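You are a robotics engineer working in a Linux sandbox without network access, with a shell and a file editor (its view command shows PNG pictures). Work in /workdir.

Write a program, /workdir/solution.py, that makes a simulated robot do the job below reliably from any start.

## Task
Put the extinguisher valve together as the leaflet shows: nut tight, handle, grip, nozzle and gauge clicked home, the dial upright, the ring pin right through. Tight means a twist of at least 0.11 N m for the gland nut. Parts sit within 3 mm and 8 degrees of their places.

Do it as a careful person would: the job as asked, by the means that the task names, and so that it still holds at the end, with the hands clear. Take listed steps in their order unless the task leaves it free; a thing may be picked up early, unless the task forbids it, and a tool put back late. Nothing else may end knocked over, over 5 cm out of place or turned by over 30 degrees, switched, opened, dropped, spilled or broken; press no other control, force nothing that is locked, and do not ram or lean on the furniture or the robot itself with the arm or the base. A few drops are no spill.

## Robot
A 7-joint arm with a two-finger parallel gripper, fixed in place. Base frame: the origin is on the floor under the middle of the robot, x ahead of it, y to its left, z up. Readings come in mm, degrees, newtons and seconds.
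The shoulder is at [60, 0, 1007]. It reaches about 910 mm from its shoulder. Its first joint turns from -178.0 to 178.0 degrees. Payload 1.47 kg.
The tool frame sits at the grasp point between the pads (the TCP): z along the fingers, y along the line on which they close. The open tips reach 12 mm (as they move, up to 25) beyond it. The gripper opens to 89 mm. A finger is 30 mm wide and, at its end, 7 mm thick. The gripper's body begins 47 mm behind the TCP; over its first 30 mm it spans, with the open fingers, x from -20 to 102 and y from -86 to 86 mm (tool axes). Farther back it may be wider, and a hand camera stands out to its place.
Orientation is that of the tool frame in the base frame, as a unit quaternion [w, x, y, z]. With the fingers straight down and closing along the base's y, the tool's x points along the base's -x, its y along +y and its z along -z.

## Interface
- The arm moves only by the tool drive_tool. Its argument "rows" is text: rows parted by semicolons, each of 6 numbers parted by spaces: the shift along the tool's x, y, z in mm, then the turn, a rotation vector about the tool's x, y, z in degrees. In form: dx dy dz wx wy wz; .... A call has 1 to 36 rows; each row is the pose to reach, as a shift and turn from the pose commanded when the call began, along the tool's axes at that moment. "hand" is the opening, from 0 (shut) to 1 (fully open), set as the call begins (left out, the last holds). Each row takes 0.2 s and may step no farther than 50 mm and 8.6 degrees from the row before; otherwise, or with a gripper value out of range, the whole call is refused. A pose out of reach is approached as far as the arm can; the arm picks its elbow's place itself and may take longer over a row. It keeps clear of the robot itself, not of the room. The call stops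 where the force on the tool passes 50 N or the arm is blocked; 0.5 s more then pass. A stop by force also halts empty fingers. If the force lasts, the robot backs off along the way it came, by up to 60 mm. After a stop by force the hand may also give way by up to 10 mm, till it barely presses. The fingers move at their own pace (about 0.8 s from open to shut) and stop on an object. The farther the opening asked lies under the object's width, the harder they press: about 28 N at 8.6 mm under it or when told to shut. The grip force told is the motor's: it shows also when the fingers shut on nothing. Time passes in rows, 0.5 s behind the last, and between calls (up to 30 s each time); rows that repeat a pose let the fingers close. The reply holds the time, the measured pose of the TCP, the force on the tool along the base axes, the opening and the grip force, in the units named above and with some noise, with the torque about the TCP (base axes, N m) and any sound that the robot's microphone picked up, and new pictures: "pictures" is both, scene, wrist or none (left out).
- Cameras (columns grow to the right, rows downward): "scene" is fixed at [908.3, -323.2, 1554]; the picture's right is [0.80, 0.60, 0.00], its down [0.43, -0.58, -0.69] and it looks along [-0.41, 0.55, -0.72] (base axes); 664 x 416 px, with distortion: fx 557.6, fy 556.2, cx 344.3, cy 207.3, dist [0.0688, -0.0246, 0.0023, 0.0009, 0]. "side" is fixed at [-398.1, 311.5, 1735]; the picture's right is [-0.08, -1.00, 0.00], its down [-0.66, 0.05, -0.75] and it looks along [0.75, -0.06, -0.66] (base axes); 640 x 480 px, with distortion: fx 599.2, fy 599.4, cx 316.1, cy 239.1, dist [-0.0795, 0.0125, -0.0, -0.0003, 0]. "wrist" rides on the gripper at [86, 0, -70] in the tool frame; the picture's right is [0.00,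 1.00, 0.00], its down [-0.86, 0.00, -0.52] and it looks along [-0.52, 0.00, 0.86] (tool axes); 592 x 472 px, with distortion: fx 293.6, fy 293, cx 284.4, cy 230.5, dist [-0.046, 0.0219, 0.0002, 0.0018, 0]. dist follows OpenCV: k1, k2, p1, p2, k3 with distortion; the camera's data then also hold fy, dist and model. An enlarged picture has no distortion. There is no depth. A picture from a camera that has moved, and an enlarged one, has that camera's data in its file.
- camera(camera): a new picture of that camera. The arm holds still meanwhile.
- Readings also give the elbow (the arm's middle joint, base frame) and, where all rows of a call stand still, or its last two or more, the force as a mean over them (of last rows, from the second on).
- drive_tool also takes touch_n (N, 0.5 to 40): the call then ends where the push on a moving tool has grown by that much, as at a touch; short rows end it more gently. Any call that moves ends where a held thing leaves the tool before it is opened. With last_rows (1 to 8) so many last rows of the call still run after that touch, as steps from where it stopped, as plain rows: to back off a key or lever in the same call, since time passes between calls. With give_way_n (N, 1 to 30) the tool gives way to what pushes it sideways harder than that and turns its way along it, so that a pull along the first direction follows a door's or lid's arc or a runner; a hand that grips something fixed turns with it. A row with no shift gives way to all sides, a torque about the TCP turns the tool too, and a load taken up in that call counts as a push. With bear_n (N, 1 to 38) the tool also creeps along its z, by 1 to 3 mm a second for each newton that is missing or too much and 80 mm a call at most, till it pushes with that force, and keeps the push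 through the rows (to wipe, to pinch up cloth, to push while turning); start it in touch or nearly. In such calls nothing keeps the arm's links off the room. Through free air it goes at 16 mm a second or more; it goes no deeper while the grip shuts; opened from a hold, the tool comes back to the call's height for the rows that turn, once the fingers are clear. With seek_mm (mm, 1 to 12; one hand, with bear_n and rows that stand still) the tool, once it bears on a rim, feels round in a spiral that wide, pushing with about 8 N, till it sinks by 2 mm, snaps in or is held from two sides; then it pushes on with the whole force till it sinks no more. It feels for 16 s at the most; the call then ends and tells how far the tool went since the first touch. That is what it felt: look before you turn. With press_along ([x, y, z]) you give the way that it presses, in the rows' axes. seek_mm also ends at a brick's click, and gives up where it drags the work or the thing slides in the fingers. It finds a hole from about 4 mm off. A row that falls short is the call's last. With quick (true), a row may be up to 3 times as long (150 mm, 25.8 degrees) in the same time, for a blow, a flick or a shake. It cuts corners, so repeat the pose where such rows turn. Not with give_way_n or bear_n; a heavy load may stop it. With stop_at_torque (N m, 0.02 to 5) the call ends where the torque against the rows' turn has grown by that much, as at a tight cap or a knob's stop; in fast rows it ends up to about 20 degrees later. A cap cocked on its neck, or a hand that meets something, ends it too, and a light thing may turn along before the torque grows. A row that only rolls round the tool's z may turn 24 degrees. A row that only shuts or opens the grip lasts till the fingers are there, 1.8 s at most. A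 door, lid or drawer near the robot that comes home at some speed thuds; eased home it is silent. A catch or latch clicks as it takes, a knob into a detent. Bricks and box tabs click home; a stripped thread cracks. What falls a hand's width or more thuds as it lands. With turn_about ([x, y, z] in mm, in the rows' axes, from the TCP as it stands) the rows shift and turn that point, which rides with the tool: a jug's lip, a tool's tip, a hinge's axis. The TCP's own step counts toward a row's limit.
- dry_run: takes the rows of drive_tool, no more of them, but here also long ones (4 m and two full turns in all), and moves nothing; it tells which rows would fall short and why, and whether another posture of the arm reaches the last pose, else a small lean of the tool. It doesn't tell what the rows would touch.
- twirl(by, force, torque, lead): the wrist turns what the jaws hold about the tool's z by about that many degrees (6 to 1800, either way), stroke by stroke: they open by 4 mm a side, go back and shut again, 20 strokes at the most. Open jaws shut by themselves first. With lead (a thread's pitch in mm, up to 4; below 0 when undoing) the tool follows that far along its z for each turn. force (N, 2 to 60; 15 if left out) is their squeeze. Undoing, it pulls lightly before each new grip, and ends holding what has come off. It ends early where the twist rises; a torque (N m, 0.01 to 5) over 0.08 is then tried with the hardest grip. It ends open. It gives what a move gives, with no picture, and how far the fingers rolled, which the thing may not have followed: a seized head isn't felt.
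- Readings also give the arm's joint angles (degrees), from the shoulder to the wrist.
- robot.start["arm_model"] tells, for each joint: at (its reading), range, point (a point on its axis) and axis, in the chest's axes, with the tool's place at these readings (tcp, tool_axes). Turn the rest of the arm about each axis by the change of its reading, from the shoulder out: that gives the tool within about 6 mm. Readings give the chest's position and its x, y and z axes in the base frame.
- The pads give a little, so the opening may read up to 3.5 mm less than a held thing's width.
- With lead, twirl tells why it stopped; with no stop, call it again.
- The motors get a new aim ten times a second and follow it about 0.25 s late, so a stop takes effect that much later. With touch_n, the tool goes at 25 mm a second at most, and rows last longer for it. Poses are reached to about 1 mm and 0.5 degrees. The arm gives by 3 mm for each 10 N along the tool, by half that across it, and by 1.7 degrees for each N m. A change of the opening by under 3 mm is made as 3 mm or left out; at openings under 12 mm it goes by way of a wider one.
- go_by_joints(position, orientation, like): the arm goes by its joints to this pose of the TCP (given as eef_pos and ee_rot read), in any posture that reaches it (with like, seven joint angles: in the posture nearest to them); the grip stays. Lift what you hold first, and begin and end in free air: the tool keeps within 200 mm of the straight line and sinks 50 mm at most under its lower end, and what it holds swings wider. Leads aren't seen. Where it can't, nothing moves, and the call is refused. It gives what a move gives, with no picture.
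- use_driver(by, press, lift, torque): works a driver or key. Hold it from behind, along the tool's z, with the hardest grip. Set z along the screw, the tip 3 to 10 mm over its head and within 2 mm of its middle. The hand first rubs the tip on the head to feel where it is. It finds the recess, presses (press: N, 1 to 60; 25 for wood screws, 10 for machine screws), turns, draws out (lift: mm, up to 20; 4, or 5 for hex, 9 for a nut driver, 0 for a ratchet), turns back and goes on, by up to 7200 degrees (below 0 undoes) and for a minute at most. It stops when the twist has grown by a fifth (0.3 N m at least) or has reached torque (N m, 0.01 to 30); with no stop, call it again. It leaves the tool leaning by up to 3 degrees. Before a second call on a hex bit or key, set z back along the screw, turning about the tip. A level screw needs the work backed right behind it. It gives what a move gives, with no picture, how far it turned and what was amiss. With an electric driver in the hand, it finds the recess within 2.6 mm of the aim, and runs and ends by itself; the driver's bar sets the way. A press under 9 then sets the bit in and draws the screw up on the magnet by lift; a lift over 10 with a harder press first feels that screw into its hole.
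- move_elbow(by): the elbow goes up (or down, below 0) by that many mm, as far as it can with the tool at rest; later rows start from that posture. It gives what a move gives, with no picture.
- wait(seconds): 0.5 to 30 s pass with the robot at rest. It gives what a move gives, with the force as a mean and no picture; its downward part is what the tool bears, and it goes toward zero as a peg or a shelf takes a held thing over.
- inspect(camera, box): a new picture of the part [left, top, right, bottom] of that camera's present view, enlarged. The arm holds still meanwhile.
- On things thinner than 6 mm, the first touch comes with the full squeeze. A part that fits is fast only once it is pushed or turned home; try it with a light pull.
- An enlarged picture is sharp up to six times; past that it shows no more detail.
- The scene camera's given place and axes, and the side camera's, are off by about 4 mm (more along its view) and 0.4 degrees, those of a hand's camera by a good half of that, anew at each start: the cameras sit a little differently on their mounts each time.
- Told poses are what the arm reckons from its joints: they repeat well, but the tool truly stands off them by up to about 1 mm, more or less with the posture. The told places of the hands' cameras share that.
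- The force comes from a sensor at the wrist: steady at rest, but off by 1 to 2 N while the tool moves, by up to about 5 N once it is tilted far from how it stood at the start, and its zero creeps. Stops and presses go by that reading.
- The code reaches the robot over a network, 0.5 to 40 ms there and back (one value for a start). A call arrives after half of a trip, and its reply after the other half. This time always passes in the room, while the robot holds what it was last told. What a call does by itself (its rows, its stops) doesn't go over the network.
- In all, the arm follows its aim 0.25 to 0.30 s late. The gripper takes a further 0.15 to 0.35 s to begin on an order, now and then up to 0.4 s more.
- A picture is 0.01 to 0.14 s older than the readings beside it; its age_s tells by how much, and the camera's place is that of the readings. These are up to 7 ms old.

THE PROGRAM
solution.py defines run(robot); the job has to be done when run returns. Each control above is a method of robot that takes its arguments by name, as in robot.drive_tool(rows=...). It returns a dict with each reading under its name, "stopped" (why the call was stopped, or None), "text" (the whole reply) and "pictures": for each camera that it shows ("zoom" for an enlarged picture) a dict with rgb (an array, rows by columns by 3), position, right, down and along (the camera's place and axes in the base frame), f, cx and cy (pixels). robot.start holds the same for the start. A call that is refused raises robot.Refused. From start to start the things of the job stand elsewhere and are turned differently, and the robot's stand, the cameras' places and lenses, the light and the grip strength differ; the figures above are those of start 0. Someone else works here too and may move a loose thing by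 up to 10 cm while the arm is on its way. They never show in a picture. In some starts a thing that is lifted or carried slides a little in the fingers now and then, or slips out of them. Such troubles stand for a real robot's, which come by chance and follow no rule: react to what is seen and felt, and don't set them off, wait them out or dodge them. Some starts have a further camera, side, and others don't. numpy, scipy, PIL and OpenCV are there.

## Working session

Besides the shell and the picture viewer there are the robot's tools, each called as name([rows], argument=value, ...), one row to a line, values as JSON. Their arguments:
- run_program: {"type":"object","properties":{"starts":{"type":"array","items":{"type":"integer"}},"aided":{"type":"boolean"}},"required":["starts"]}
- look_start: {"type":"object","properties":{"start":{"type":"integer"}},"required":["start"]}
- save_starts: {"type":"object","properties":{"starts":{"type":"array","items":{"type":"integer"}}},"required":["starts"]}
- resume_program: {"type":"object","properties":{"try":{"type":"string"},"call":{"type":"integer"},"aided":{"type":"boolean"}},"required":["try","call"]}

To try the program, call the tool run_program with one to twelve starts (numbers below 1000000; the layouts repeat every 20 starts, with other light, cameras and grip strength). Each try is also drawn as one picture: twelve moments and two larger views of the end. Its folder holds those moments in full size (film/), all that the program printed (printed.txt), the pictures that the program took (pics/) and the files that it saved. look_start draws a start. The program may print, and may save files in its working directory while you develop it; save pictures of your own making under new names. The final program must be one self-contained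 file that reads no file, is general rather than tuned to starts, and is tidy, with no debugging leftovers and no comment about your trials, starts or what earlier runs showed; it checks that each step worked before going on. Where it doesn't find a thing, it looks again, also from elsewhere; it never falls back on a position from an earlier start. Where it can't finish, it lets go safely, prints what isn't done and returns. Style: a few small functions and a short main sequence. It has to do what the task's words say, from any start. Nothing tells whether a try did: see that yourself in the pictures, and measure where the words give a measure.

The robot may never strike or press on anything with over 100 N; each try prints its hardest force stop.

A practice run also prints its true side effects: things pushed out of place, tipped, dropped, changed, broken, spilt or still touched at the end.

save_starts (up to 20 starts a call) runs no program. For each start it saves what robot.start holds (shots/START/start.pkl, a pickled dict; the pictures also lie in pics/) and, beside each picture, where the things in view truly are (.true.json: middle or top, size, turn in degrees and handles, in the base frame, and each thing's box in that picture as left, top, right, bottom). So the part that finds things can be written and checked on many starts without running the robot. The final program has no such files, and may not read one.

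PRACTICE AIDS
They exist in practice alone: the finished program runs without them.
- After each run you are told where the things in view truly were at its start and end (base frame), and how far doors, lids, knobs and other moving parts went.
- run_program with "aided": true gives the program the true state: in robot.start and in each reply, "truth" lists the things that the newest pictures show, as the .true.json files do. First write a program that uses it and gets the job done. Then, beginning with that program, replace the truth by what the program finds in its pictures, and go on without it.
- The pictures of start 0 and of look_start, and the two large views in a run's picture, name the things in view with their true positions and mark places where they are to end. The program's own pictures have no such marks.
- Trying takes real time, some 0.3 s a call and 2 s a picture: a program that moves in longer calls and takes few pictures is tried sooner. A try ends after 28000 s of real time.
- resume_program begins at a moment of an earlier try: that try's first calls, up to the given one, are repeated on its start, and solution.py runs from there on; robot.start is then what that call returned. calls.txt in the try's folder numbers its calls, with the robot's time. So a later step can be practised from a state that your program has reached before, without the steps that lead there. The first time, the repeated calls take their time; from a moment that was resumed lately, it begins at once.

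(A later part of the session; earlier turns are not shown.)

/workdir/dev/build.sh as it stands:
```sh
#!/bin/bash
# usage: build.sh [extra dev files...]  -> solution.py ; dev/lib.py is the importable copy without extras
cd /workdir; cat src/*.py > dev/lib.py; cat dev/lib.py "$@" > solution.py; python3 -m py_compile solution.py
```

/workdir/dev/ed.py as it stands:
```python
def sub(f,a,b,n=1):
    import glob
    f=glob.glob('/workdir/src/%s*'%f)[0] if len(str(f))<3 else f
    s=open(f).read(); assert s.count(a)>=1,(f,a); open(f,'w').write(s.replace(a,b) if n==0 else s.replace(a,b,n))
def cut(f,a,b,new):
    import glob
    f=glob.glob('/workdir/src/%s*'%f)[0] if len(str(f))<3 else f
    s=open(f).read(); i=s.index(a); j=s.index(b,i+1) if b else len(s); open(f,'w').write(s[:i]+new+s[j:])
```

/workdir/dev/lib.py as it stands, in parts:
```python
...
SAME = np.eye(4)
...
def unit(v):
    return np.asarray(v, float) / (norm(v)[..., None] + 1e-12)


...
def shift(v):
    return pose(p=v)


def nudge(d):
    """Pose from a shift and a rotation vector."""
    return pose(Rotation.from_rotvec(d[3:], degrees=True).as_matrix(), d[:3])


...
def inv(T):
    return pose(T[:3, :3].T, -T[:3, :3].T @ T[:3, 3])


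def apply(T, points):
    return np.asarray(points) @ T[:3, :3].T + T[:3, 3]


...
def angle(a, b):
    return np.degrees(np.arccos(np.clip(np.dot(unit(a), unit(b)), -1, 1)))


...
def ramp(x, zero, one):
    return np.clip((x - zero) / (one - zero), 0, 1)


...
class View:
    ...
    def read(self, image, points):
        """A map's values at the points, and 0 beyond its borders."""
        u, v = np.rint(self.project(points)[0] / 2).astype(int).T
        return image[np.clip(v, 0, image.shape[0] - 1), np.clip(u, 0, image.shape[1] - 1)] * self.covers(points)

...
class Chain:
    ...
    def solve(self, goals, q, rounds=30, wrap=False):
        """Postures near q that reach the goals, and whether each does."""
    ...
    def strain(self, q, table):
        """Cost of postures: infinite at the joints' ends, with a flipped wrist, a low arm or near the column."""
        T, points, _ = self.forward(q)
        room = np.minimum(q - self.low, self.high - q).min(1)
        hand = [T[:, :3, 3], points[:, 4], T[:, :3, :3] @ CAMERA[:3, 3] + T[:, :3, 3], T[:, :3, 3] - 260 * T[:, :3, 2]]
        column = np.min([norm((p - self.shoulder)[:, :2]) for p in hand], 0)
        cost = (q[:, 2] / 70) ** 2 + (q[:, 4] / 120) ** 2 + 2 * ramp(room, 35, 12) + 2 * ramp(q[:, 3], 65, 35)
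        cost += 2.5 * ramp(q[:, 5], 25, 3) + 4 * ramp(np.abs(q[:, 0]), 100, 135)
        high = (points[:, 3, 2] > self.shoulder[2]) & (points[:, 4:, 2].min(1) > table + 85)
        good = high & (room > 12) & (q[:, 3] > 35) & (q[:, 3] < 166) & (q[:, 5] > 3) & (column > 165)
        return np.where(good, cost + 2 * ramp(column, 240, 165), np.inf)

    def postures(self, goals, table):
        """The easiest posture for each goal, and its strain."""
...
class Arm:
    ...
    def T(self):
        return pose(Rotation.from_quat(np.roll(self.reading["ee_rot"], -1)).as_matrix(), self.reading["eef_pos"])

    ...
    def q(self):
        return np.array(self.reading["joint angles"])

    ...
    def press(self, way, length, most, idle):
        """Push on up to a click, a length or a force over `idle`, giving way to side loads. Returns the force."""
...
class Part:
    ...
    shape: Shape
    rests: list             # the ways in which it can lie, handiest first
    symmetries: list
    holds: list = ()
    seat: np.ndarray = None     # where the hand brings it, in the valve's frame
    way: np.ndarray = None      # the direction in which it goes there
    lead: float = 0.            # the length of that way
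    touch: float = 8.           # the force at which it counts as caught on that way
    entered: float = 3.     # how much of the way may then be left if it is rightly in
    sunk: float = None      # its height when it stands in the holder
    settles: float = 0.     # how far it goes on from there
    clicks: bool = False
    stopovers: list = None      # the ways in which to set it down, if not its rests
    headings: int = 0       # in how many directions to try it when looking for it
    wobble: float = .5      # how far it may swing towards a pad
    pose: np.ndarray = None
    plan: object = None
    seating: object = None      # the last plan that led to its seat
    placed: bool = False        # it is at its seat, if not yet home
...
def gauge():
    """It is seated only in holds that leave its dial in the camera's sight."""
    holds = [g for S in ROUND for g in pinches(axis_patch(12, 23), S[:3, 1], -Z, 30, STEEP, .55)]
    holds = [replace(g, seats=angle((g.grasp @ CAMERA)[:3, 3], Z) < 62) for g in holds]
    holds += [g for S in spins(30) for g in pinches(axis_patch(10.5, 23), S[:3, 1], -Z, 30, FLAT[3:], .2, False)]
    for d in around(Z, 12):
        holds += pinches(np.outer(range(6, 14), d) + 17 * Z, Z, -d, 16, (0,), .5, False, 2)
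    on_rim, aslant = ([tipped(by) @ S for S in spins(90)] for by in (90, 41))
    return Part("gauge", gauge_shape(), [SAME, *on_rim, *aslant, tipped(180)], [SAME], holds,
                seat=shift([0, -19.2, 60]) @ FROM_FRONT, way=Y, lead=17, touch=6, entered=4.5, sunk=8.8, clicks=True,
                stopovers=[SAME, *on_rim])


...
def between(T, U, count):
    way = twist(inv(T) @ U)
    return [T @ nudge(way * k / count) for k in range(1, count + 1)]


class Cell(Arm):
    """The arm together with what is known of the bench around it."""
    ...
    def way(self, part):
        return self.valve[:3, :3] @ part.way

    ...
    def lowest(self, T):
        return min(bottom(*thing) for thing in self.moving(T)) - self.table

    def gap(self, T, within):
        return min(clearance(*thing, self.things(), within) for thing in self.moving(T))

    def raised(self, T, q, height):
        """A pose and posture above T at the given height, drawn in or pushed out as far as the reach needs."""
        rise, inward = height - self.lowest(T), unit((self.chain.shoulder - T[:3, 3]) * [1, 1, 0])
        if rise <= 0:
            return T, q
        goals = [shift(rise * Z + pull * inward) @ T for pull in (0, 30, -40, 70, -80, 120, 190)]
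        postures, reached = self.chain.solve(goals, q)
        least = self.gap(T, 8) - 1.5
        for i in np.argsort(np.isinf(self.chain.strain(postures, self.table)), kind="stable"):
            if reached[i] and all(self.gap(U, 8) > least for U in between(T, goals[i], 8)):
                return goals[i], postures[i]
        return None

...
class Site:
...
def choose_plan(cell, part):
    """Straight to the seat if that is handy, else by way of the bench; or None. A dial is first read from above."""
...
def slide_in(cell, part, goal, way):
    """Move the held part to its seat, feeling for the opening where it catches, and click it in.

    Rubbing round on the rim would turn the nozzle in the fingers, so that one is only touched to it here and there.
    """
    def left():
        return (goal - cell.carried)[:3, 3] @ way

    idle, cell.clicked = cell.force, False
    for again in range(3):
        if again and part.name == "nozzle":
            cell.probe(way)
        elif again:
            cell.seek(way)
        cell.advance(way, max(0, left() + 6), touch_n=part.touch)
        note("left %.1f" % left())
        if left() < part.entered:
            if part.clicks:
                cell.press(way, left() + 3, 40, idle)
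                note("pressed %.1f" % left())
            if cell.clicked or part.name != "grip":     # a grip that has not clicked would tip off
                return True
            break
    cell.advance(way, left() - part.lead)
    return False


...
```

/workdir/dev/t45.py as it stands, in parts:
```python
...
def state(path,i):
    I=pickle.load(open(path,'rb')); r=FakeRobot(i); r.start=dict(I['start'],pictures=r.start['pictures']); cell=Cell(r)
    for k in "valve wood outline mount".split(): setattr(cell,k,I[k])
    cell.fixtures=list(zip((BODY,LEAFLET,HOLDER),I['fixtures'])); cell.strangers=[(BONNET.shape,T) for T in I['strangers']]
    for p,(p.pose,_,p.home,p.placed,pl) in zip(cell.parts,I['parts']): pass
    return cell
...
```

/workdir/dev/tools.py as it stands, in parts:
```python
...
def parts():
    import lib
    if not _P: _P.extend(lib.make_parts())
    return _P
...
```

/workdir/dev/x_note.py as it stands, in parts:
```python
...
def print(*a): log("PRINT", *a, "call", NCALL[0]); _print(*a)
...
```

```bash
cd /workdir; cat > /tmp/ed3.py <<'EOF'
from ed import *
sub(6,'''        """A pose and posture above T at the given height, drawn in or pushed out as far as the reach needs."""
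        rise, inward = height - self.lowest(T), unit((self.chain.shoulder - T[:3, 3]) * [1, 1, 0])
        if rise <= 0:
            return T, q
        goals = [shift(rise * Z + pull * inward) @ T for pull in (0, 30, -40, 70, -80, 120, 190)]
''','''        """A pose and posture above T at the given height: drawn in, pushed out or steeper, as the reach needs."""
        if self.lowest(T) >= height:
            return T, q
        inward, downward = unit((self.chain.shoulder - T[:3, 3]) * [1, 1, 0]), np.cross(T[:3, 2], -Z) @ T[:3, :3]
        goals = [shift((height - self.lowest(U)) * Z + pull * inward) @ U
                 for U in (T, T @ nudge([0, 0, 0, *30 * downward])) for pull in (0, 30, -40, 70, -80, 120, 190)]
''')
sub(5,'''    entered: float = 3.     # how much of the way may then be left if it is rightly in
''','''    entered: float = 3.     # how much of the way may then be left if it is rightly in
    force: float = 40.      # the hardest push that it gets while the fingers hold it
''')
sub(5,'''    """It is seated only in holds that leave its dial in the camera's sight."""''','''    """It is seated only in holds that leave its dial in sight, and gently: sliding in the fingers would turn it."""''')
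sub(5,'''                stopovers=[SAME, *on_rim])''','''                force=15, stopovers=[SAME, *on_rim])''')
sub(9,'cell.press(way, left() + 3, 40, idle)','cell.press(way, left() + 3, part.force, idle)')
EOF
dev/py /tmp/ed3.py; bash dev/build.sh dev/x_log.py dev/x_note.py; dev/py dev/t45.py
```

```text
326 [-54.  48.   5.  72. -22.  62. -75.] [-70.  14.   3. 162. 120.  75. 152.]
  end 60 (array([-19., -95., 103.]), array([-72.,  -2.,   2., 171., 115.,  72., 160.]), array([inf]))
  end 105 None
  end 150 None
  end 200 None
  end 260 None
  end 340 None
  start 105    51/-10      -         -         -         -         -    
  start 150    59/ -7      -         -         -         -         -    
  start 200    59/ -9      -         -         -         -         -    
  start 260    59/ -6      -         -         -         -         -    
  start 340    59/ -5      -         -         -         -         -    
353 [-12.  21.  -0. 116.   9.  57.  23.] [ -77.   22.    4.  150.   94.   77. -127.]
  end 60 (array([-19., -94., 109.]), array([ -79.,    7.,    2.,  159.,   89.,   79., -120.]), array([1.66]))
  end 105 (array([ -44., -126.,  154.]), array([ -83.,   -9.,   -2.,  167.,   81.,   82., -111.]), array([inf]))
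  end 150 (array([ -44., -126.,  199.]), array([ -83.,  -22.,   -2.,  168.,   79.,   84., -100.]), array([inf]))
  end 200 (array([ -74., -166.,  249.]), array([-90., -43., -10., 173.,  66.,  92., -86.]), array([inf]))
  end 260 (array([ -74., -166.,  309.]), array([-89., -52., -10., 169.,  66.,  96., -73.]), array([inf]))
  end 340 (array([-117., -222.,  389.]), array([-96., -65., -21., 162.,  56., 111., -57.]), array([inf]))
  start 105    56/-16    84/ -9   103/ -2   104/  2   104/  8   104/  9 
  start 150    59/ -9   103/  6   136/ 14   149/ 18   149/ 27*  149/ 30*
  start 200    59/ -3   104/ 20   149/ 30*  198/ 30*  199/ 30*  199/ 30*
  start 260    59/ -6   104/ 24*  149/ 30*  199/ 30*  259/ 30*  259/ 30*
  start 340    59/ -3   104/ 30*  149/ 30*  199/ 30*  259/ 30*  339/ 30*
389 [ -7.  21.   0. 116.  -8.  57. -22.] [ -77.   22.    4.  150.   94.   77. -127.]
  end 60 (array([-19., -94., 109.]), array([ -79.,    7.,    2.,  159.,   89.,   79., -120.]), array([1.66]))
  end 105 (array([ -44., -126.,  154.]), array([ -83.,   -9.,   -2.,  167.,   81.,   82., -111.]), array([inf]))
  end 150 (array([ -44., -126.,  199.]), array([ -83.,  -22.,   -2.,  168.,   79.,   84., -100.]), array([inf]))
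  end 200 (array([ -74., -166.,  249.]), array([-90., -43., -10., 173.,  66.,  92., -86.]), array([inf]))
  end 260 (array([ -74., -166.,  309.]), array([-89., -52., -10., 169.,  66.,  96., -73.]), array([inf]))
  end 340 (array([-117., -222.,  389.]), array([-96., -65., -21., 162.,  56., 111., -57.]), array([inf]))
  start 105    52/-23    74/-15    95/-10   104/ -1   104/  2   104/  8 
  start 150    59/-15    99/ -3   125/ 12   149/ 14   149/ 26*  149/ 30*
  start 200    59/-11   104/ 14   149/ 30*  186/ 30*  199/ 30*  199/ 30*
  start 260    59/ -6   104/ 28*  149/ 30*  199/ 30*  253/ 30*  259/ 30*
  start 340    59/ -4   104/ 30*  149/ 30*  199/ 30*  259/ 30*  339/ 30*
```

```bash
cd /workdir; cat > /tmp/t.py <<'EOF'
from t45 import *
for c in (326,353):
    cell=state('/workdir/runs/051_start138/c_%d.pkl'%c,18); p=cell.parts[6]; pl=choose_plan(cell,p)
    cell.held,cell.in_hand=p,inv(pl.grasp); cell.reading=dict(cell.reading,gripper_width=30)
    T=shift(-17*cell.way(p))@pl.poses[1]@pl.grasp; q=cell.chain.solve([T],pl.postures[1])[0][0]; self=cell
    print(c,'tool z in valve',T[:3,2]@cell.valve[:3,:3],'x',T[:3,0]@cell.valve[:3,:3],'gap',cell.gap(T,30),'limits',cell.chain.high,'shoulder',apply(inv(cell.valve),cell.chain.shoulder))
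    inward, downward = unit((self.chain.shoulder - T[:3, 3]) * [1, 1, 0]), np.cross(T[:3, 2], -Z) @ T[:3, :3]
    for height in (105,200):
      for by in (0,30,60):
        U=T @ nudge([0, 0, 0, *by * downward]); o=''
        for pull in (-40,0,30,70,120):
            G=shift((height - self.lowest(U)) * Z + pull * inward) @ U; P,r=cell.chain.solve([G],q)
            o+=' | %d: %s q4 %d s %.1f gap %.0f'%(pull,'ok' if r[0] else 'NO',P[0,3],cell.chain.strain(P,cell.table)[0],min(self.gap(W, 8) for W in between(T,G,8)))
        print(height,by,o)
EOF
dev/py /tmp/t.py
```

```text
326 tool z in valve [ 0.13  0.97 -0.22] x [-0.48  0.26  0.84] gap 8.5 limits [175. 118. 175. 181. 175. 178. 175.] shoulder [-235.82 -377.85  256.91]
105 0  | -40: ok q4 161 s inf gap -6 | 0: ok q4 168 s inf gap -2 | 30: ok q4 173 s inf gap 3 | 70: NO q4 180 s inf gap 8 | 120: NO q4 181 s inf gap 8
105 30  | -40: NO q4 153 s inf gap -5 | 0: NO q4 161 s inf gap -2 | 30: NO q4 168 s inf gap 8 | 70: NO q4 176 s inf gap 8 | 120: NO q4 181 s inf gap 8
105 60  | -40: NO q4 140 s inf gap -5 | 0: NO q4 148 s inf gap 0 | 30: NO q4 153 s inf gap 8 | 70: NO q4 160 s inf gap 8 | 120: NO q4 167 s inf gap 8
200 0  | -40: NO q4 160 s inf gap -3 | 0: NO q4 167 s inf gap -2 | 30: NO q4 173 s inf gap 3 | 70: NO q4 181 s inf gap 7 | 120: NO q4 181 s inf gap 8
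200 30  | -40: NO q4 152 s inf gap -5 | 0: NO q4 158 s inf gap -4 | 30: NO q4 163 s inf gap -1 | 70: NO q4 168 s inf gap 8 | 120: NO q4 172 s inf gap 8
200 60  | -40: NO q4 131 s inf gap -5 | 0: NO q4 138 s inf gap -1 | 30: NO q4 142 s inf gap 1 | 70: NO q4 146 s inf gap 8 | 120: NO q4 146 s inf gap 8
353 tool z in valve [-0.18  0.97 -0.18] x [0.68 0.26 0.68] gap 8.5 limits [175. 118. 175. 181. 175. 178. 175.] shoulder [-235.82 -377.85  256.91]
105 0  | -40: ok q4 150 s 1.0 gap -3 | 0: ok q4 156 s 1.5 gap -4 | 30: ok q4 161 s 2.0 gap 3 | 70: ok q4 166 s inf gap 8 | 120: ok q4 172 s inf gap 8
105 30  | -40: ok q4 149 s 0.7 gap -6 | 0: ok q4 156 s 1.4 gap -3 | 30: ok q4 161 s 2.3 gap 5 | 70: ok q4 168 s inf gap 8 | 120: ok q4 177 s inf gap 8
105 60  | -40: ok q4 143 s 0.2 gap -8 | 0: ok q4 150 s 0.6 gap -3 | 30: ok q4 155 s 1.1 gap 8 | 70: ok q4 162 s 2.7 gap 8 | 120: ok q4 170 s inf gap 8
200 0  | -40: ok q4 151 s 1.1 gap -3 | 0: ok q4 157 s 1.6 gap -3 | 30: ok q4 162 s 2.6 gap 2 | 70: ok q4 167 s inf gap 5 | 120: ok q4 172 s inf gap 8
200 30  | -40: ok q4 146 s 0.3 gap -5 | 0: ok q4 152 s 1.1 gap -3 | 30: ok q4 157 s 2.2 gap -1 | 70: ok q4 162 s 3.6 gap 6 | 120: ok q4 168 s inf gap 8
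200 60  | -40: ok q4 135 s 0.2 gap -6 | 0: ok q4 141 s 0.2 gap -1 | 30: ok q4 146 s 0.3 gap 1 | 70: ok q4 151 s 1.8 gap 6 | 120: ok q4 157 s inf gap 8
```

```bash
cd /workdir; cat > /tmp/ed4.py <<'EOF'
from ed import *
sub(6,'''                 for U in (T, T @ nudge([0, 0, 0, *30 * downward])) for pull in (0, 30, -40, 70, -80, 120, 190)]''',
'''                 for U in (T, T @ nudge([0, 0, 0, *55 * downward])) for pull in (0, 30, -40, 70, -80, 120, 190)]''')
sub(6,'least = self.gap(T, 8) - 1.5','least = self.gap(T, 7) - 1.5')
sub(4,'cost += 2.5 * ramp(q[:, 5], 25, 3) + 4 * ramp(np.abs(q[:, 0]), 100, 135)','cost += 2.5 * ramp(q[:, 5], 25, 3) + 4 * ramp(np.abs(q[:, 0]), 100, 135) + 4 * ramp(q[:, 3], 150, 166)')
EOF
dev/py /tmp/ed4.py; bash dev/build.sh dev/x_log.py dev/x_note.py; dev/py dev/t45.py
```

```text
326 [-52.  61.   1.  49. -11.  82. -39.] [ -74.   17.    4.  156.  103.   72. -157.]
  end 60 (array([-19., -94., 102.]), array([ -76.,    2.,    2.,  164.,   98.,   73., -150.]), array([6.11]))
  end 105 (array([-19., -94., 136.]), array([-66., -26.,  23., 158.,  45.,  39., -66.]), array([3.6]))
  end 150 (array([ -43., -126.,  181.]), array([-70., -43.,  22., 161.,  42.,  54., -64.]), array([5.54]))
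  end 200 (array([ -43., -126.,  231.]), array([-72., -46.,  20., 155.,  38.,  64., -61.]), array([3.49]))
  end 260 (array([ -73., -166.,  302.]), array([-87., -65., -11., 174.,  65.,  87., -94.]), array([inf]))
  end 340 (array([ -43., -126.,  371.]), array([-75., -45.,  15., 132.,  31.,  84., -54.]), array([1.63]))
  start 105    59/ -6   104/  4   104/ 30*  104/ 30*  104/ 30*  104/ 30*
  start 150    59/ -6   104/  5   149/ 30*  149/ 30*  149/ 30*  149/ 30*
  start 200    59/ -3   104/  6   149/ 30*  199/ 30*  199/ 30*  199/ 30*
  start 260    59/ -3   104/  7   149/ 30*  199/ 30*  259/ 30*  259/ 30*
  start 340    59/ -1   104/  8   149/ 30*  199/ 30*  259/ 30*  339/ 30*
353 [-12.  21.  -0. 116.   9.  57.  23.] [ -77.   22.    4.  150.   94.   77. -127.]
  end 60 (array([-19., -94., 109.]), array([ -79.,    7.,    2.,  159.,   89.,   79., -120.]), array([3.84]))
  end 105 (array([-19., -94., 139.]), array([-67., -25.,  21., 157.,  48.,  42., -47.]), array([3.23]))
  end 150 (array([ -44., -126.,  184.]), array([-70., -41.,  19., 160.,  44.,  57., -43.]), array([5.22]))
  end 200 (array([ -44., -126.,  234.]), array([-73., -45.,  17., 154.,  40.,  66., -40.]), array([3.21]))
  end 260 (array([ -74., -166.,  309.]), array([-89., -52., -10., 169.,  66.,  96., -73.]), array([inf]))
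  end 340 (array([ -74., -166.,  389.]), array([-87., -57., -10., 160.,  68.,  98., -60.]), array([inf]))
  start 105    56/-16   104/ -4   104/ 18   104/ 25*  104/  8   104/ 15 
  start 150    59/ -9   104/  0   149/ 30*  149/ 30*  149/ 27*  149/ 30*
  start 200    59/ -3   104/  4   149/ 30*  199/ 30*  199/ 30*  199/ 30*
  start 260    59/ -6   104/  8*  149/ 30*  199/ 30*  259/ 30*  259/ 30*
  start 340    59/ -3   104/  9*  149/ 30*  199/ 30*  259/ 30*  339/ 30*
389 [ -7.  21.   0. 116.  -8.  57. -22.] [ -77.   22.    4.  150.   94.   77. -127.]
  end 60 (array([-19., -94., 109.]), array([ -79.,    7.,    2.,  159.,   89.,   79., -120.]), array([3.84]))
  end 105 (array([-19., -94., 139.]), array([-67., -25.,  21., 157.,  48.,  42., -47.]), array([3.23]))
  end 150 (array([ -44., -126.,  184.]), array([-70., -41.,  19., 160.,  44.,  57., -43.]), array([5.22]))
  end 200 (array([ -44., -126.,  234.]), array([-73., -45.,  17., 154.,  40.,  66., -40.]), array([3.21]))
  end 260 (array([ -74., -166.,  309.]), array([-89., -52., -10., 169.,  66.,  96., -73.]), array([inf]))
  end 340 (array([ -74., -166.,  389.]), array([-87., -57., -10., 160.,  68.,  98., -60.]), array([inf]))
  start 105    52/-23   104/ -4   104/ 17   104/ 18   104/  2   104/ 10 
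  start 150    59/-15   104/ -1   149/ 30*  149/ 30*  149/ 26*  149/ 30*
  start 200    59/-11   104/  3   149/ 30*  199/ 30*  199/ 30*  199/ 30*
  start 260    59/ -6   104/  7*  149/ 30*  199/ 30*  253/ 30*  259/ 30*
  start 340    59/ -4   104/  9*  149/ 30*  199/ 30*  259/ 30*  338/ 30*
```

```bash
cd /workdir; cat > dev/mock2.py <<'EOF'
"""mock with counts of steep and strained raised poses"""
import sys, lib
from lib import *
_r=Cell.raised; C=[0,0,0]
def raised(self,T,q,h):
    r=_r(self,T,q,h)
    if r is None: C[2]+=1
    else:
        if angle(r[0][:3,2],T[:3,2])>1: C[0]+=1
        if np.isinf(self.chain.strain(r[1][None],self.table))[0]: C[1]+=1
    return r
Cell.raised=raised
_run=lib.run
def run(robot):
    C[:]=0,0,0; _run(robot); print('steep/strained/none',C,end=' ')
lib.run=run
exec(open('/workdir/dev/mock.py').read())
EOF
(dev/py dev/mock2.py tips 0 1 2 3 4 5 6 7 8 9 > /tmp/m1.txt &  dev/py dev/mock2.py tips 10 11 12 13 14 15 16 17 18 19 > /tmp/m2.txt; wait); cat /tmp/m1.txt /tmp/m2.txt
```

```text
steep/strained/none [0, 0, 0] 0 11111111 291 calls 12s
steep/strained/none [0, 0, 0] 1 11111111 296 calls 14s
steep/strained/none [0, 0, 0] 2 11111111 276 calls 13s
steep/strained/none [1, 0, 0] 3 11111111 366 calls 39s
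steep/strained/none [0, 0, 0] 4 11111111 275 calls 13s
steep/strained/none [0, 2, 0] 5 11111111 278 calls 15s
steep/strained/none [0, 7, 0] 6 11111111 270 calls 14s
steep/strained/none [0, 0, 0] 7 11111111 292 calls 26s
steep/strained/none [0, 0, 0] 8 11111111 299 calls 21s
steep/strained/none [0, 0, 0] 9 11111111 311 calls 20s
steep/strained/none [0, 0, 0] 10 11111111 278 calls 12s
steep/strained/none [0, 1, 0] 11 11111111 274 calls 14s
steep/strained/none [0, 0, 0] 12 11111111 320 calls 32s
steep/strained/none [0, 1, 0] 13 11111111 354 calls 40s
steep/strained/none [0, 0, 0] 14 11111111 272 calls 16s
steep/strained/none [0, 2, 0] 15 11111111 298 calls 26s
steep/strained/none [0, 0, 0] 16 11111111 295 calls 18s
steep/strained/none [2, 0, 0] 17 11111111 291 calls 26s
steep/strained/none [2, 0, 0] 18 11111111 267 calls 17s
steep/strained/none [0, 0, 0] 19 11111111 281 calls 15s
```

```bash
cd /workdir; bash dev/build.sh dev/x_log.py dev/x_note.py; awk 'length>120' src/*.py
```

```text
(no output)
```

run_program(starts=[138,123,137,134,125,133,118], aided=true)

```text
start 138: the program ran to its end; ended at 741 s after 388 calls; force stops 0; side effects: none; picture: runs/052_start138/film.png
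truly, at the start (base frame, mm): valve spring middle [355.0, -175.0, 762.0], turned -48.0 degrees; valve stem middle [353.0, -266.0, 772.0], turned -156.0 degrees; ring pin middle [446.0, -407.0, 791.0], turned -101.0 degrees; gland nut middle [305.0, -223.0, 758.0], turned 161.0 degrees; carrying handle middle [512.0, -134.0, 769.0], turned 104.0 degrees; squeeze grip middle [372.0, -67.0, 758.0], turned 164.0 degrees; pressure gauge middle [439.0, -539.0, 762.0], turned -86.0 degrees; nozzle middle [373.0, -455.0, 786.0], turned 79.0 degrees; valve parts holder middle [379.0, -425.0, 762.0], turned -101.0 degrees
truly, at the end (base frame, mm): valve stem middle [438.0, -234.0, 851.0], turned -155.0 degrees; ring pin middle [426.0, -223.0, 870.0], turned -90.0 degrees; carrying handle middle [437.0, -202.0, 855.0], turned -90.0 degrees; squeeze grip middle [437.0, -205.0, 882.0], turned -90.0 degrees; pressure gauge middle [405.0, -235.0, 811.0], turned -90.0 degrees; nozzle middle [436.0, -284.0, 809.0], turned 12.0 degrees; valve parts holder middle [380.0, -426.0, 763.0], turned -102.0 degrees

start 123: the program ran to its end; ended at 1629 s after 843 calls; force stops 0; side effects: none; picture: runs/052_start123/film.png
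truly, at the start (base frame, mm): valve spring middle [441.0, -227.0, 757.0], turned 0.0 degrees; valve stem middle [516.0, -334.0, 772.0], turned -84.0 degrees; ring pin middle [469.0, -273.0, 791.0], turned -91.0 degrees; gland nut middle [331.0, -76.0, 758.0], turned 138.0 degrees; carrying handle middle [518.0, 23.0, 769.0], turned 65.0 degrees; squeeze grip middle [354.0, 54.0, 758.0], turned -100.0 degrees; pressure gauge middle [545.0, -241.0, 762.0], turned -21.0 degrees; nozzle middle [442.0, -402.0, 759.0], turned 150.0 degrees; valve parts holder middle [406.0, -303.0, 762.0], turned -91.0 degrees; tap bonnet middle [417.0, -495.0, 759.0], turned 90.0 degrees; tap bonnet middle [487.0, -495.0, 759.0], turned 90.0 degrees
truly, at the end (base frame, mm): valve spring middle [437.0, -136.0, 826.0], turned -102.0 degrees; valve stem middle [437.0, -135.0, 851.0], turned -99.0 degrees; ring pin middle [426.0, -123.0, 870.0], turned -89.0 degrees; gland nut middle [437.0, -135.0, 848.0], turned 123.0 degrees; carrying handle middle [437.0, -102.0, 855.0], turned -90.0 degrees; squeeze grip middle [437.0, -105.0, 882.0], turned -91.0 degrees; pressure gauge middle [405.0, -135.0, 811.0], turned -90.0 degrees; nozzle middle [437.0, -183.0, 811.0], turned 178.0 degrees; valve parts holder middle [406.0, -303.0, 763.0], turned -91.0 degrees; tap bonnet middle [417.0, -495.0, 759.0], turned 90.0 degrees; tap bonnet middle [487.0, -495.0, 759.0], turned 90.0 degrees
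the fingers met something at the spring; trying again
the fingers met something at the spring; trying again
the handle met something as it was set down; trying again
the handle is no longer where it was; trying again
the handle met something as it was set down; trying again

start 137: the program ran to its end; ended at 1036 s after 448 calls; force stops 0; side effects: none; picture: runs/052_start137/film.png
truly, at the start (base frame, mm): valve spring middle [453.0, 82.0, 762.0], turned 151.0 degrees; valve stem middle [409.0, 130.0, 772.0], turned -122.0 degrees; ring pin middle [665.0, 147.0, 791.0], turned -63.0 degrees; gland nut middle [371.0, 185.0, 758.0], turned -8.0 degrees; carrying handle middle [403.0, 378.0, 769.0], turned 99.0 degrees; squeeze grip middle [293.0, 293.0, 758.0], turned -170.0 degrees; pressure gauge middle [684.0, 20.0, 762.0], turned -137.0 degrees; nozzle middle [627.0, 11.0, 759.0], turned -88.0 degrees
truly, at the end (base frame, mm): valve spring middle [482.0, 187.0, 774.0], turned 173.0 degrees; valve stem middle [409.0, 130.0, 772.0], turned -122.0 degrees; ring pin middle [665.0, 147.0, 791.0], turned -63.0 degrees; gland nut middle [371.0, 185.0, 758.0], turned -8.0 degrees; carrying handle middle [403.0, 378.0, 769.0], turned 99.0 degrees; squeeze grip middle [293.0, 293.0, 758.0], turned -170.0 degrees; pressure gauge middle [684.0, 20.0, 762.0], turned -137.0 degrees; nozzle middle [627.0, 11.0, 759.0], turned -88.0 degrees
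the spring slipped out of the fingers; trying again
the fingers cannot get at the spring; trying again
the fingers cannot get at the spring; trying again
the fingers cannot get at the spring; trying again
the fingers cannot get at the spring; trying again
the fingers cannot get at the spring; trying again
the fingers cannot get at the spring; trying again
the fingers cannot get at the spring; trying again
the fingers cannot get at the spring; trying again
the fingers cannot get at the spring; trying again
the fingers cannot get at the spring; trying again
the fingers cannot get at the spring; trying again
the fingers cannot get at the spring; trying again
the fingers cannot get at the spring; trying again
the fingers cannot get at the spring; trying again
the fingers cannot get at the spring; trying again
the fingers cannot get at the spring; trying again
Stopped: the spring could not be fitted. Not done: spring, stem, gland nut, handle, grip, ring pin, gauge, nozzle.

start 134: the program ran to its end; ended at 943 s after 497 calls; force stops 0; side effects: none; picture: runs/052_start134/film.png
truly, at the start (base frame, mm): valve spring middle [496.0, 23.0, 762.0], turned -156.0 degrees; valve stem middle [537.0, 350.0, 772.0], turned -60.0 degrees; ring pin middle [577.0, 245.0, 791.0], turned -30.0 degrees; gland nut middle [389.0, 350.0, 758.0], turned 155.0 degrees; carrying handle middle [434.0, 451.0, 769.0], turned 114.0 degrees; squeeze grip middle [275.0, 321.0, 758.0], turned 29.0 degrees; pressure gauge middle [629.0, 212.0, 772.0], turned -30.0 degrees; nozzle middle [601.0, 27.0, 759.0], turned -49.0 degrees
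truly, at the end (base frame, mm): valve spring middle [475.0, 285.0, 826.0], turned -78.0 degrees; valve stem middle [476.0, 285.0, 851.0], turned -60.0 degrees; ring pin middle [459.0, 285.0, 870.0], turned -44.0 degrees; gland nut middle [475.0, 284.0, 848.0], turned 98.0 degrees; carrying handle middle [452.0, 307.0, 855.0], turned -45.0 degrees; squeeze grip middle [454.0, 306.0, 882.0], turned -45.0 degrees; pressure gauge middle [453.0, 262.0, 811.0], turned -45.0 degrees; nozzle middle [509.0, 249.0, 812.0], turned 51.0 degrees
the gland nut was not gripped properly; trying again

start 125: the program ran to its end; ended at 783 s after 416 calls; force stops 0; side effects: none; picture: runs/052_start125/film.png
truly, at the start (base frame, mm): valve spring middle [503.0, 62.0, 762.0], turned -178.0 degrees; valve stem middle [346.0, 274.0, 772.0], turned 18.0 degrees; ring pin middle [608.0, 216.0, 791.0], turned -43.0 degrees; gland nut middle [440.0, 176.0, 758.0], turned -122.0 degrees; carrying handle middle [390.0, 413.0, 769.0], turned -70.0 degrees; squeeze grip middle [270.0, 338.0, 758.0], turned -94.0 degrees; pressure gauge middle [725.0, 114.0, 762.0], turned 67.0 degrees; nozzle middle [673.0, 57.0, 759.0], turned -98.0 degrees; valve parts holder middle [588.0, 149.0, 762.0], turned -43.0 degrees; tap bonnet middle [716.0, 16.0, 759.0], turned 135.0 degrees
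truly, at the end (base frame, mm): valve spring middle [476.0, 284.0, 826.0], turned 28.0 degrees; valve stem middle [475.0, 284.0, 851.0], turned -12.0 degrees; ring pin middle [459.0, 285.0, 870.0], turned -45.0 degrees; gland nut middle [475.0, 284.0, 848.0], turned -106.0 degrees; carrying handle middle [452.0, 307.0, 855.0], turned -45.0 degrees; squeeze grip middle [454.0, 305.0, 882.0], turned -45.0 degrees; pressure gauge middle [453.0, 262.0, 811.0], turned -45.0 degrees; nozzle middle [509.0, 250.0, 811.0], turned 37.0 degrees; valve parts holder middle [588.0, 149.0, 763.0], turned -43.0 degrees; tap bonnet middle [716.0, 16.0, 759.0], turned 135.0 degrees

start 133: the program ran to its end; ended at 1046 s after 527 calls; force stops 0; side effects: none; picture: runs/052_start133/film.png
truly, at the start (base frame, mm): valve spring middle [581.0, 83.0, 762.0], turned 171.0 degrees; valve stem middle [607.0, 130.0, 772.0], turned -45.0 degrees; ring pin middle [737.0, 158.0, 791.0], turned -38.0 degrees; gland nut middle [393.0, 197.0, 758.0], turned -26.0 degrees; carrying handle middle [485.0, 372.0, 769.0], turned -43.0 degrees; squeeze grip middle [353.0, 327.0, 758.0], turned -147.0 degrees; pressure gauge middle [812.0, 74.0, 765.0], turned 60.0 degrees; nozzle middle [782.0, 42.0, 759.0], turned 99.0 degrees
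truly, at the end (base frame, mm): valve spring middle [581.0, 250.0, 826.0], turned -179.0 degrees; valve stem middle [581.0, 249.0, 851.0], turned -28.0 degrees; ring pin middle [565.0, 250.0, 870.0], turned 135.0 degrees; gland nut middle [581.0, 249.0, 848.0], turned 130.0 degrees; carrying handle middle [558.0, 272.0, 855.0], turned -45.0 degrees; squeeze grip middle [560.0, 270.0, 882.0], turned -45.0 degrees; pressure gauge middle [559.0, 226.0, 811.0], turned -45.0 degrees; nozzle middle [616.0, 215.0, 811.0], turned -126.0 degrees

start 118: the program ran to its end; ended at 840 s after 449 calls; force stops 0; side effects: none; picture: runs/052_start118/film.png
truly, at the start (base frame, mm): valve spring middle [355.0, -175.0, 762.0], turned -48.0 degrees; valve stem middle [353.0, -266.0, 772.0], turned -156.0 degrees; ring pin middle [446.0, -407.0, 791.0], turned -101.0 degrees; gland nut middle [305.0, -223.0, 758.0], turned 161.0 degrees; carrying handle middle [512.0, -134.0, 769.0], turned 104.0 degrees; squeeze grip middle [372.0, -67.0, 758.0], turned 164.0 degrees; pressure gauge middle [439.0, -539.0, 762.0], turned -86.0 degrees; nozzle middle [373.0, -455.0, 786.0], turned 79.0 degrees; valve parts holder middle [379.0, -426.0, 762.0], turned -101.0 degrees; tap bonnet middle [417.0, -595.0, 759.0], turned 90.0 degrees; tap plunger middle [427.0, -660.0, 773.0], turned 90.0 degrees; tap bonnet middle [487.0, -595.0, 759.0], turned 90.0 degrees; tap plunger middle [487.0, -660.0, 773.0], turned 90.0 degrees
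truly, at the end (base frame, mm): valve spring middle [437.0, -235.0, 826.0], turned -43.0 degrees; valve stem middle [437.0, -235.0, 851.0], turned -126.0 degrees; ring pin middle [426.0, -223.0, 870.0], turned -90.0 degrees; carrying handle middle [437.0, -202.0, 855.0], turned -90.0 degrees; squeeze grip middle [437.0, -205.0, 882.0], turned -90.0 degrees; pressure gauge middle [405.0, -235.0, 811.0], turned -90.0 degrees; nozzle middle [437.0, -284.0, 811.0], turned 180.0 degrees; valve parts holder middle [379.0, -426.0, 762.0], turned -101.0 degrees; tap bonnet middle [417.0, -595.0, 759.0], turned 90.0 degrees; tap plunger middle [427.0, -660.0, 773.0], turned 90.0 degrees; tap bonnet middle [487.0, -595.0, 759.0], turned 90.0 degrees; tap plunger middle [487.0, -660.0, 773.0], turned 90.0 degrees
the handle is no longer where it was; trying again
```

```bash
cd /workdir; sed -n '/PLAN spring/,$p' runs/052_start137/log.txt | head -60 | cut -c1-200; ls runs/052_start137/c_* | head -30
```

```text
PLAN spring rest 0 SEAT 0.4 w 14 tilts [0, 0] at [  77. -109.   11.] call 58
    59 [drive] t=96.6 r=160 [  83.8 -142.1  113.7] w 23.0 F [-0.3  0.  -0.5] | [  78. -108.   12.] 0/151.0   
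    60 [drive] t=97.5 r=160 [  83.8 -142.   131.6] w 23.0 F [-0.2  0.2 -0.4] | [  78. -108.   12.] 0/151.0   
    61 [go_by] t=100.6 r=162 [  77.  -108.8  130.4] w 23.0 F [ 0.1  0.1 -0.2] | [  78. -108.   12.] 0/151.0   
    62 [drive] t=103.2 r=164 [  76.9 -109.5   80. ] w 23.0 F [ 0.1  0.1 -0.2] | [  78. -108.   12.] 0/151.0   
    63 [picture 24]
  pregrasp spring p24 0.86 moved [ 0.5 -0.1  0. ] turn [0. 0. 0.] err [0.2 0.7 0.3] tilt 0/0
    64 [drive] t=104.6 r=165 [  77.8 -109.8   65.4] w 23.0 F [ 0.2  0.1 -0.1] | [  78. -108.   12.] 0/151.0   
    65 [drive] t=105.6 r=166 [  77.8 -109.8   65.5] w 23.0 F [ 0.1  0.1 -0.1] | [  78. -108.   12.] 0/151.0   
    66 [drive] t=108.4 r=167 [  77.6 -109.9   34.7] w 23.0 F [ 0.1 -0.1  0. ] | [  78. -108.   12.] 0/151.0   
    67 [drive] t=109.6 r=168 [  77.7 -109.8   34.9] w 13.7 F [ 0.1  0.  -0. ] | [  78. -108.   12.] 0/150.0   
    68 [drive] t=110.8 r=170 [  77.2 -110.    60.1] w 13.7 F [ 0.1  0.1 -0.3] | [  77. -109.   37.] 0/150.0 tool [ 0.6 -0.6 23.4]   
    69 [drive] t=112.2 r=172 [  76.5 -109.3  140.2] w 13.7 F [ 0.1  0.1 -0.2] | [  76. -108.  119.] 0/150.0 tool [ 0.6 -0.6 21.5]   
    70 [go_by] t=113.4 r=173 [  3.6  -5.1 146. ] w 0.0 F [-0.4  0.1 -0.1] | [ 24. -14.  24.] 0/173.0 tool [ -2.   21.  122.5] thud the held thing left the tool; the commanded pose is now the  
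PRINT the spring slipped out of the fingers; trying again call 70
    71 [drive] t=114.8 r=174 [  3.2  -6.1 146.1] w 0.0 F [-0.   0.1 -0.1] | [ 24. -14.  24.] 0/173.0   
    72 [go_by] t=117.3 r=176 [ 17.5 -35.8 222.5] w 0.0 F [-1.1 -0.1 -1.8] | [ 24. -14.  24.] 0/173.0   
    73 [drive] t=119.2 r=177 [ 17.5 -35.7 222.5] w 88.9 F [-1.1 -0.1 -1.8] | [ 24. -14.  24.] 0/173.0   
    74 [picture 25]
  final spring p25 0.30 moved [-0.6 -1.4  0. ] turn [ 0.2 -0.1  0. ] err [ 24.4 -12.4 -52.3] tilt 0/0
    75 [go_by] t=121.6 r=179 [-69.8 -26.8 203.6] w 88.9 F [ 0.4 -0.2  0.6] | [ 24. -14.  24.] 0/173.0   
    76 [picture 26]
    77 [go_by] t=126.3 r=182 [ 38.7 -64.4 203.6] w 88.9 F [-0.8 -0.1 -1.3] | [ 24. -14.  24.] 0/173.0   
    78 [picture 27]
  perched spring p27 0.51 moved [-8.9 11.6 15.1] turn [-67.8 -61.4  -4.5] err [ 32.7 -25.4 -97.9] tilt 0/91
CHECKPOINT spring 78
    79 [go_by] t=129.0 r=185 [-197.1 -133.6  199.7] w 88.9 F [0.3 0.  0.2] | [ 24. -14.  24.] 0/173.0   
    80 [go_by] t=130.6 r=186 [-272.5 -201.9  273.7] w 88.9 F [-0.1  0.2  0.2] | [ 24. -14.  24.] 0/173.0   
    81 [picture 28]
    82 [go_by] t=132.9 r=188 [-278.8  -12.5  274.5] w 88.9 F [ 0.1 -0.2  0.5] | [ 24. -14.  24.] 0/173.0   
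    83 [picture 29]
    84 [go_by] t=135.3 r=190 [ -86.2 -138.1  273.9] w 88.9 F [ 0.8 -0.1  1.4] | [ 24. -14.  24.] 0/173.0   
    85 [picture 30]
    86 [go_by] t=137.6 r=192 [-79.9  28.8 273.5] w 88.9 F [ 0.6 -0.3  1.6] | [ 24. -14.  24.] 0/173.0   
    87 [picture 31]
    88 [go_by] t=139.2 r=194 [140.2 -92.1 273.9] w 88.9 F [ 0.9 -0.6  2.1] | [ 24. -14.  24.] 0/173.0   
    89 [picture 32]
    90 [go_by] t=141.7 r=196 [ 80.6  21.6 232. ] w 88.9 F [ 0.6 -0.5  1.5] | [ 24. -14.  24.] 0/173.0   
    91 [picture 33]
    92 [go_by] t=143.4 r=198 [  5.3 -56.3 269.6] w 88.9 F [ 0.6 -0.4  1.7] | [ 24. -14.  24.] 0/173.0   
    93 [go_by] t=145.0 r=200 [-161.5 -146.8  294. ] w 88.9 F [0.1 0.  0.8] | [ 24. -14.  24.] 0/173.0   
    94 [picture 34]
    95 [go_by] t=147.1 r=202 [-119.   -16.2  271.4] w 88.9 F [-0.1 -0.3 -0. ] | [ 24. -14.  24.] 0/173.0   
    96 [picture 35]
    97 [go_by] t=150.1 r=204 [  72.4 -233.8  266.5] w 88.9 F [-0.8 -0.1 -1.1] | [ 24. -14.  24.] 0/173.0   
    98 [picture 36]
    99 [go_by] t=152.5 r=206 [ 64.9 -42.1 271. ] w 88.9 F [-0.1 -0.3  0.1] | [ 24. -14.  24.] 0/173.0   
    100 [picture 37]
    101 [go_by] t=154.9 r=209 [ 225.  -224.9  271.2] w 88.9 F [ 0.  -0.4 -0.1] | [ 24. -14.  24.] 0/173.0   
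    102 [picture 38]
    103 [go_by] t=157.3 r=211 [252.9 -46.4 271.8] w 88.9 F [-0.1 -0.  -0. ] | [ 24. -14.  24.] 0/173.0   
    104 [picture 39]
    105 [go_by] t=186.1 r=252 [-207.6  140.3  164. ] w 88.9 F [-0.4 -0.4  0.2] | [ 24. -14.  24.] 0/173.0   
    106 [drive] t=187.1 r=253 [-208.3  141.7  109.6] w 88.9 F [-0.2  0.1  0.4] | [ 24. -14.  24.] 0/173.0   
    107 [picture 40]
    108 [drive] t=188.3 r=254 [-209.   141.4  162.7] w 88.9 F [-0.6 -0.1 -0.1] | [ 24. -14.  24.] 0/173.0   
    109 [go_by] t=193.6 r=256 [-138.6  126.7  166.7] w 88.9 F [-1.1 -0.1 -1.1] | [ 24. -14.  24.] 0/173.0   
    110 [drive] t=194.8 r=257 [-140.1  127.2   97.6] w 88.9 F [-1.1 -0.7 -0.8] | [ 24. -14.  24.] 0/173.0   
    111 [picture 41]
  DRAG  call 111
runs/052_start137/c_112.pkl
runs/052_start137/c_154.pkl
runs/052_start137/c_162.pkl
runs/052_start137/c_171.pkl
runs/052_start137/c_205.pkl
runs/052_start137/c_213.pkl
runs/052_start137/c_222.pkl
runs/052_start137/c_264.pkl
runs/052_start137/c_272.pkl
runs/052_start137/c_281.pkl
runs/052_start137/c_298.pkl
runs/052_start137/c_366.pkl
runs/052_start137/c_374.pkl
runs/052_start137/c_383.pkl
runs/052_start137/c_425.pkl
runs/052_start137/c_433.pkl
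runs/052_start137/c_50.pkl
runs/052_start137/c_78.pkl
```

```bash
cd /workdir; grep -E "PLAN|PRINT|DRAG|pregrasp|inhand|final|REFUSED" runs/052_start123/log.txt | cut -c1-170
```

```text
  REFUSED 45 go_by_joints was refused: it found no way there; nothing moved from q [ -20.9  -13.3   -8.   129.4   43.2   80.1 -134.5] {'position': array([ 216.78, -197.74
  DRAG  call 154
PLAN spring rest 0 SEAT 2.6 w 14 tilts [0, 0] at [-102.  158.   11.] call 172
  pregrasp spring p58 0.44 moved [ 0.4 -0.2 -0. ] turn [ 0. -0. -0.] err [ 194.1 -152.9   -4.7] tilt 90/0
PRINT the fingers met something at the spring; trying again call 180
PLAN spring rest 0 SEAT 3.4 w 14 tilts [15, 15] at [-99. 161.  11.] call 191
  pregrasp spring p61 0.58 moved [-1.2  1.6 -0.1] turn [-0.  0. -0.] err [ 192.4 -158.2   -4.6] tilt 90/0
PRINT the fingers met something at the spring; trying again call 199
PLAN spring rest 0 STOPOVER 13.2 w 14 tilts [0, 0] at [93.  4.  6.] call 244
  pregrasp spring p78 0.86 moved [-0.5  0.9  0. ] turn [ 0.2 -0.  -0. ] err [-0.3 -0.2  0.3] tilt 90/90
  inhand spring p79 0.67 moved [-0.1  0.  -0. ] turn [-0.  -0.1  0. ] err [-0.3 -0.7 -0.4] tilt 90/90
PLAN spring rest 0 SEAT 5.3 w 14 tilts [59, 30] at [280. -81.   7.] call 272
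  pregrasp spring p82 0.82 moved [0.1 0.4 0. ] turn [-0.  0.  0.] err [-0.1  1.7  0.1] tilt 90/90
  inhand spring p83 0.88 moved [ 0.   0.1 -1. ] turn [ 0.  -0.3  0. ] err [-0.5  0.5 -0.8] tilt 0/0
  final spring p84 0.65 moved [1.  0.1 0.2] turn [ 0.4 -0.3  0. ] err [-0.   0.3 -0.5] tilt 0/0
PLAN stem rest 0 SEAT 0.6 w 8 tilts [0, 0] at [199.  79.  22.] call 299
  pregrasp stem p87 0.96 moved [-0.3 -0.1 -0. ] turn [0. 0. 0.] err [-0.2  0.6 -0.3] tilt 0/0
  inhand stem p88 0.88 moved [ 0.1 -0.1 -0.5] turn [ 0.   0.4 -0. ] err [0.3 0.4 0.3] tilt 0/0
  final stem p90 0.87 moved [ 0.5  0.4 -0.6] turn [-0.   0.1 -0. ] err [-0.5  0.9  0.2] tilt 0/0
PLAN gland nut rest 0 SEAT 3.2 w 27 tilts [29, 30] at [ -59. -106.    7.] call 331
  pregrasp nut p93 0.94 moved [-0.5  0.5 -0.2] turn [-0. -0. -0.] err [0.2 0.  0.7] tilt 0/0
  inhand nut p94 0.89 moved [ 0.  -0.4 -0.2] turn [-0.  -0.2  0. ] err [-0.3  0.3  0.8] tilt 0/0
  final nut p96 0.91 moved [ 0.1 -0.1  4.6] turn [-0.1  0.2 -0.1] err [-0.1  0.5  0.9] tilt 0/0
  final nut p98 0.90 moved [ 0.1 -0.  -0.3] turn [ 0.1  0.2 -0. ] err [-0.1  0.4  0.8] tilt 0/0
PLAN handle rest 0 STOPOVER 9.2 w 9.3 tilts [0, 0] at [-159.   81.   18.] call 377
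  pregrasp handle p101 0.93 moved [-0.2  0.2  0. ] turn [ 0. -0.  0.] err [ 0.6 -0.   0.4] tilt 90/90
  inhand handle p102 0.75 moved [ 0.2 -0.  -0.2] turn [ 0.  -0.2 -0.2] err [-0.3 -0.2  0.2] tilt 90/90
PLAN handle rest 0 STOPOVER 4.2 w 45.7 tilts [54, 35] at [  0. 119.  19.] call 401
  pregrasp handle p105 0.91 moved [-0.1  0.1 -0.1] turn [0. 0. 0.] err [-0.1  0.4  0.1] tilt 90/90
  inhand handle p106 0.96 moved [-0.  -0.  -0.9] turn [-0.   0.1  0. ] err [-0.3  0.8  1. ] tilt 1/1
PRINT the handle met something as it was set down; trying again call 419
  inhand handle p107 0.84 moved [ 0.8 -0.   0. ] turn [-0.  0. -0.] err [-0.1 -1.  -0.3] tilt 90/90
PLAN handle rest 0 STOPOVER 4.5 w 45.7 tilts [48, 42] at [-160.   59.   19.] call 436
  pregrasp handle p110 0.04 moved [-0. -0.  0.] turn [-0. -0.  0.] err [-73.3 -42.1   0.1] tilt 90/90
PRINT the handle is no longer where it was; trying again call 440
PLAN handle rest 0 STOPOVER 4.6 w 45.7 tilts [48, 42] at [-233.   17.   18.] call 477
  pregrasp handle p127 0.70 moved [-0.2  0.4  0. ] turn [-0.   0.1  0. ] err [ 0.3 -0.6  0.7] tilt 90/90
  inhand handle p128 0.74 moved [ 0.6 -0.  -0.4] turn [-0.2 -0.1 -0. ] err [0.7 0.8 0.8] tilt 0/0
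PRINT the handle met something as it was set down; trying again call 494
  inhand handle p129 0.91 moved [ 0.4 -0.6  0.1] turn [ 1.1 -0.1 -0.2] err [-0.   1.1  0.2] tilt 90/91
  REFUSED 524 go_by_joints was refused: it found no way there; nothing moved from q [ -10.8  -17.4   -8.1  128.7   33.5   77.6 -141.6] {'position': array([ 216.78, -197.7
PLAN handle rest 0 STOPOVER 4.7 w 45.7 tilts [41, 48] at [-160.   60.   18.] call 548
  pregrasp handle p144 0.76 moved [-0.3 -0.2 -0.2] turn [-0.   0.2  0. ] err [0.4 0.9 0.4] tilt 90/90
  inhand handle p145 0.78 moved [ 0.2 -0.1 -0.2] turn [-0.4 -0.   0.1] err [0.1 0.6 0.8] tilt 0/0
PLAN handle rest 0 SEAT 0.4 w 37.6 tilts [0, 0] at [  0. 119.  27.] call 574
  pregrasp handle p148 0.80 moved [ 0.2 -0.  -0.1] turn [ 0.   0.  -0.3] err [-0.8  1.1  0. ] tilt 0/0
  inhand handle p149 0.74 moved [-0.4 -0.  -0.2] turn [-0.   0.2  0.1] err [-1.   0.1  0.1] tilt 0/0
  final handle p151 0.81 moved [-0.1 -0.3 -0.1] turn [-0.4  0.1  0.6] err [-0.9  0.6  0.8] tilt 0/0
PLAN grip rest 0 SEAT 8.5 w 27.8 tilts [0, 0] at [-188.  -84.    8.] call 616
  REFUSED 618 go_by_joints was refused: it found no way there; nothing moved from q [-32.8 -15.2   1.7 147.6  27.2  74.3 109.6] {'position': array([348.11,  24.98, 879.93
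  pregrasp grip p154 0.91 moved [0.3 0.4 0. ] turn [-0.  -0.   0.1] err [-0.7  0.3 -0.1] tilt 0/0
  inhand grip p155 0.86 moved [ 0.3 -0.1  0.2] turn [-0.   0.2  0.2] err [-0.3  0.3  0.2] tilt 0/0
  final grip p157 0.90 moved [-0.6  0.5 -0.2] turn [ 0.6  0.4 -0.9] err [-0.3 -0.2 -0.1] tilt 0/1
PLAN ring pin rest 0 SEAT 4.0 w 4 tilts [37, 89] at [138.  31.  41.] call 665
  pregrasp pin p160 0.89 moved [-0.   0.3 -0. ] turn [0.  0.  0.1] err [-0.4  0.8 -0. ] tilt 4/2
  inhand pin p161 0.65 moved [ 0.1 -0.  -0.5] turn [ 0.3  0.  -0. ] err [ 0.1 -0.6  0.8] tilt 90/90
  final pin p163 0.99 moved [ 0.3  0.6 -0.3] turn [-0.9 -0.3 -0.5] err [-0.4 -0.3  1. ] tilt 93/91
PLAN gauge rest 0 SEAT 4.7 w 30 tilts [29, 75] at [106. 108.  12.] call 704
  pregrasp gauge p166 0.97 moved [ 0.1 -0.1  0. ] turn [ 0. -0.  0.] err [-0.6  0.4 -0.6] tilt 0/0
  inhand gauge p167 0.91 moved [ 0.5 -0.1 -0. ] turn [ 0.  -0.  -0.1] err [-0.1 -0.4  0.4] tilt 90/90
  final gauge p169 0.88 moved [ 0.  -1.  -0.2] turn [0.6 0.3 0.4] err [0.  0.  0.9] tilt 90/91
  final gauge p171 0.87 moved [-0.   0.2  0.2] turn [0.5 0.2 0.4] err [ 0.1 -0.1  0.5] tilt 90/90
PLAN nozzle rest 0 SEAT 3.1 w 19.4 tilts [15, 20] at [267.   5.   9.] call 770
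  pregrasp nozzle p174 0.89 moved [-0.   0.4  0. ] turn [ 0.1 -0.   0. ] err [-0.4  0.3 -0.2] tilt 86/86
  inhand nozzle p175 0.96 moved [ 0.1 -0.3 -0.3] turn [-0.8  0.1 -1.5] err [0.1 0.3 0.8] tilt 90/90
  final nozzle p177 0.91 moved [-0.   0.1 -0. ] turn [-0.5  0.3  0.1] err [-0.6  0.3  0.7] tilt 90/90
  final grip p179 0.91 moved [-0.7  0.5 -0.2] turn [ 0.6  0.4 -0.9] err [-0.2 -0.2 -0. ] tilt 0/1
  final pin p181 0.98 moved [ 0.3  0.7 -0.3] turn [-0.8 -0.3 -0.6] err [-0.4 -0.4  1. ] tilt 93/91
  final gauge p183 0.80 moved [ 0.1 -0.1  0.4] turn [ 0.1 -0.3  0.7] err [-0.   0.1  0.3] tilt 90/90
```

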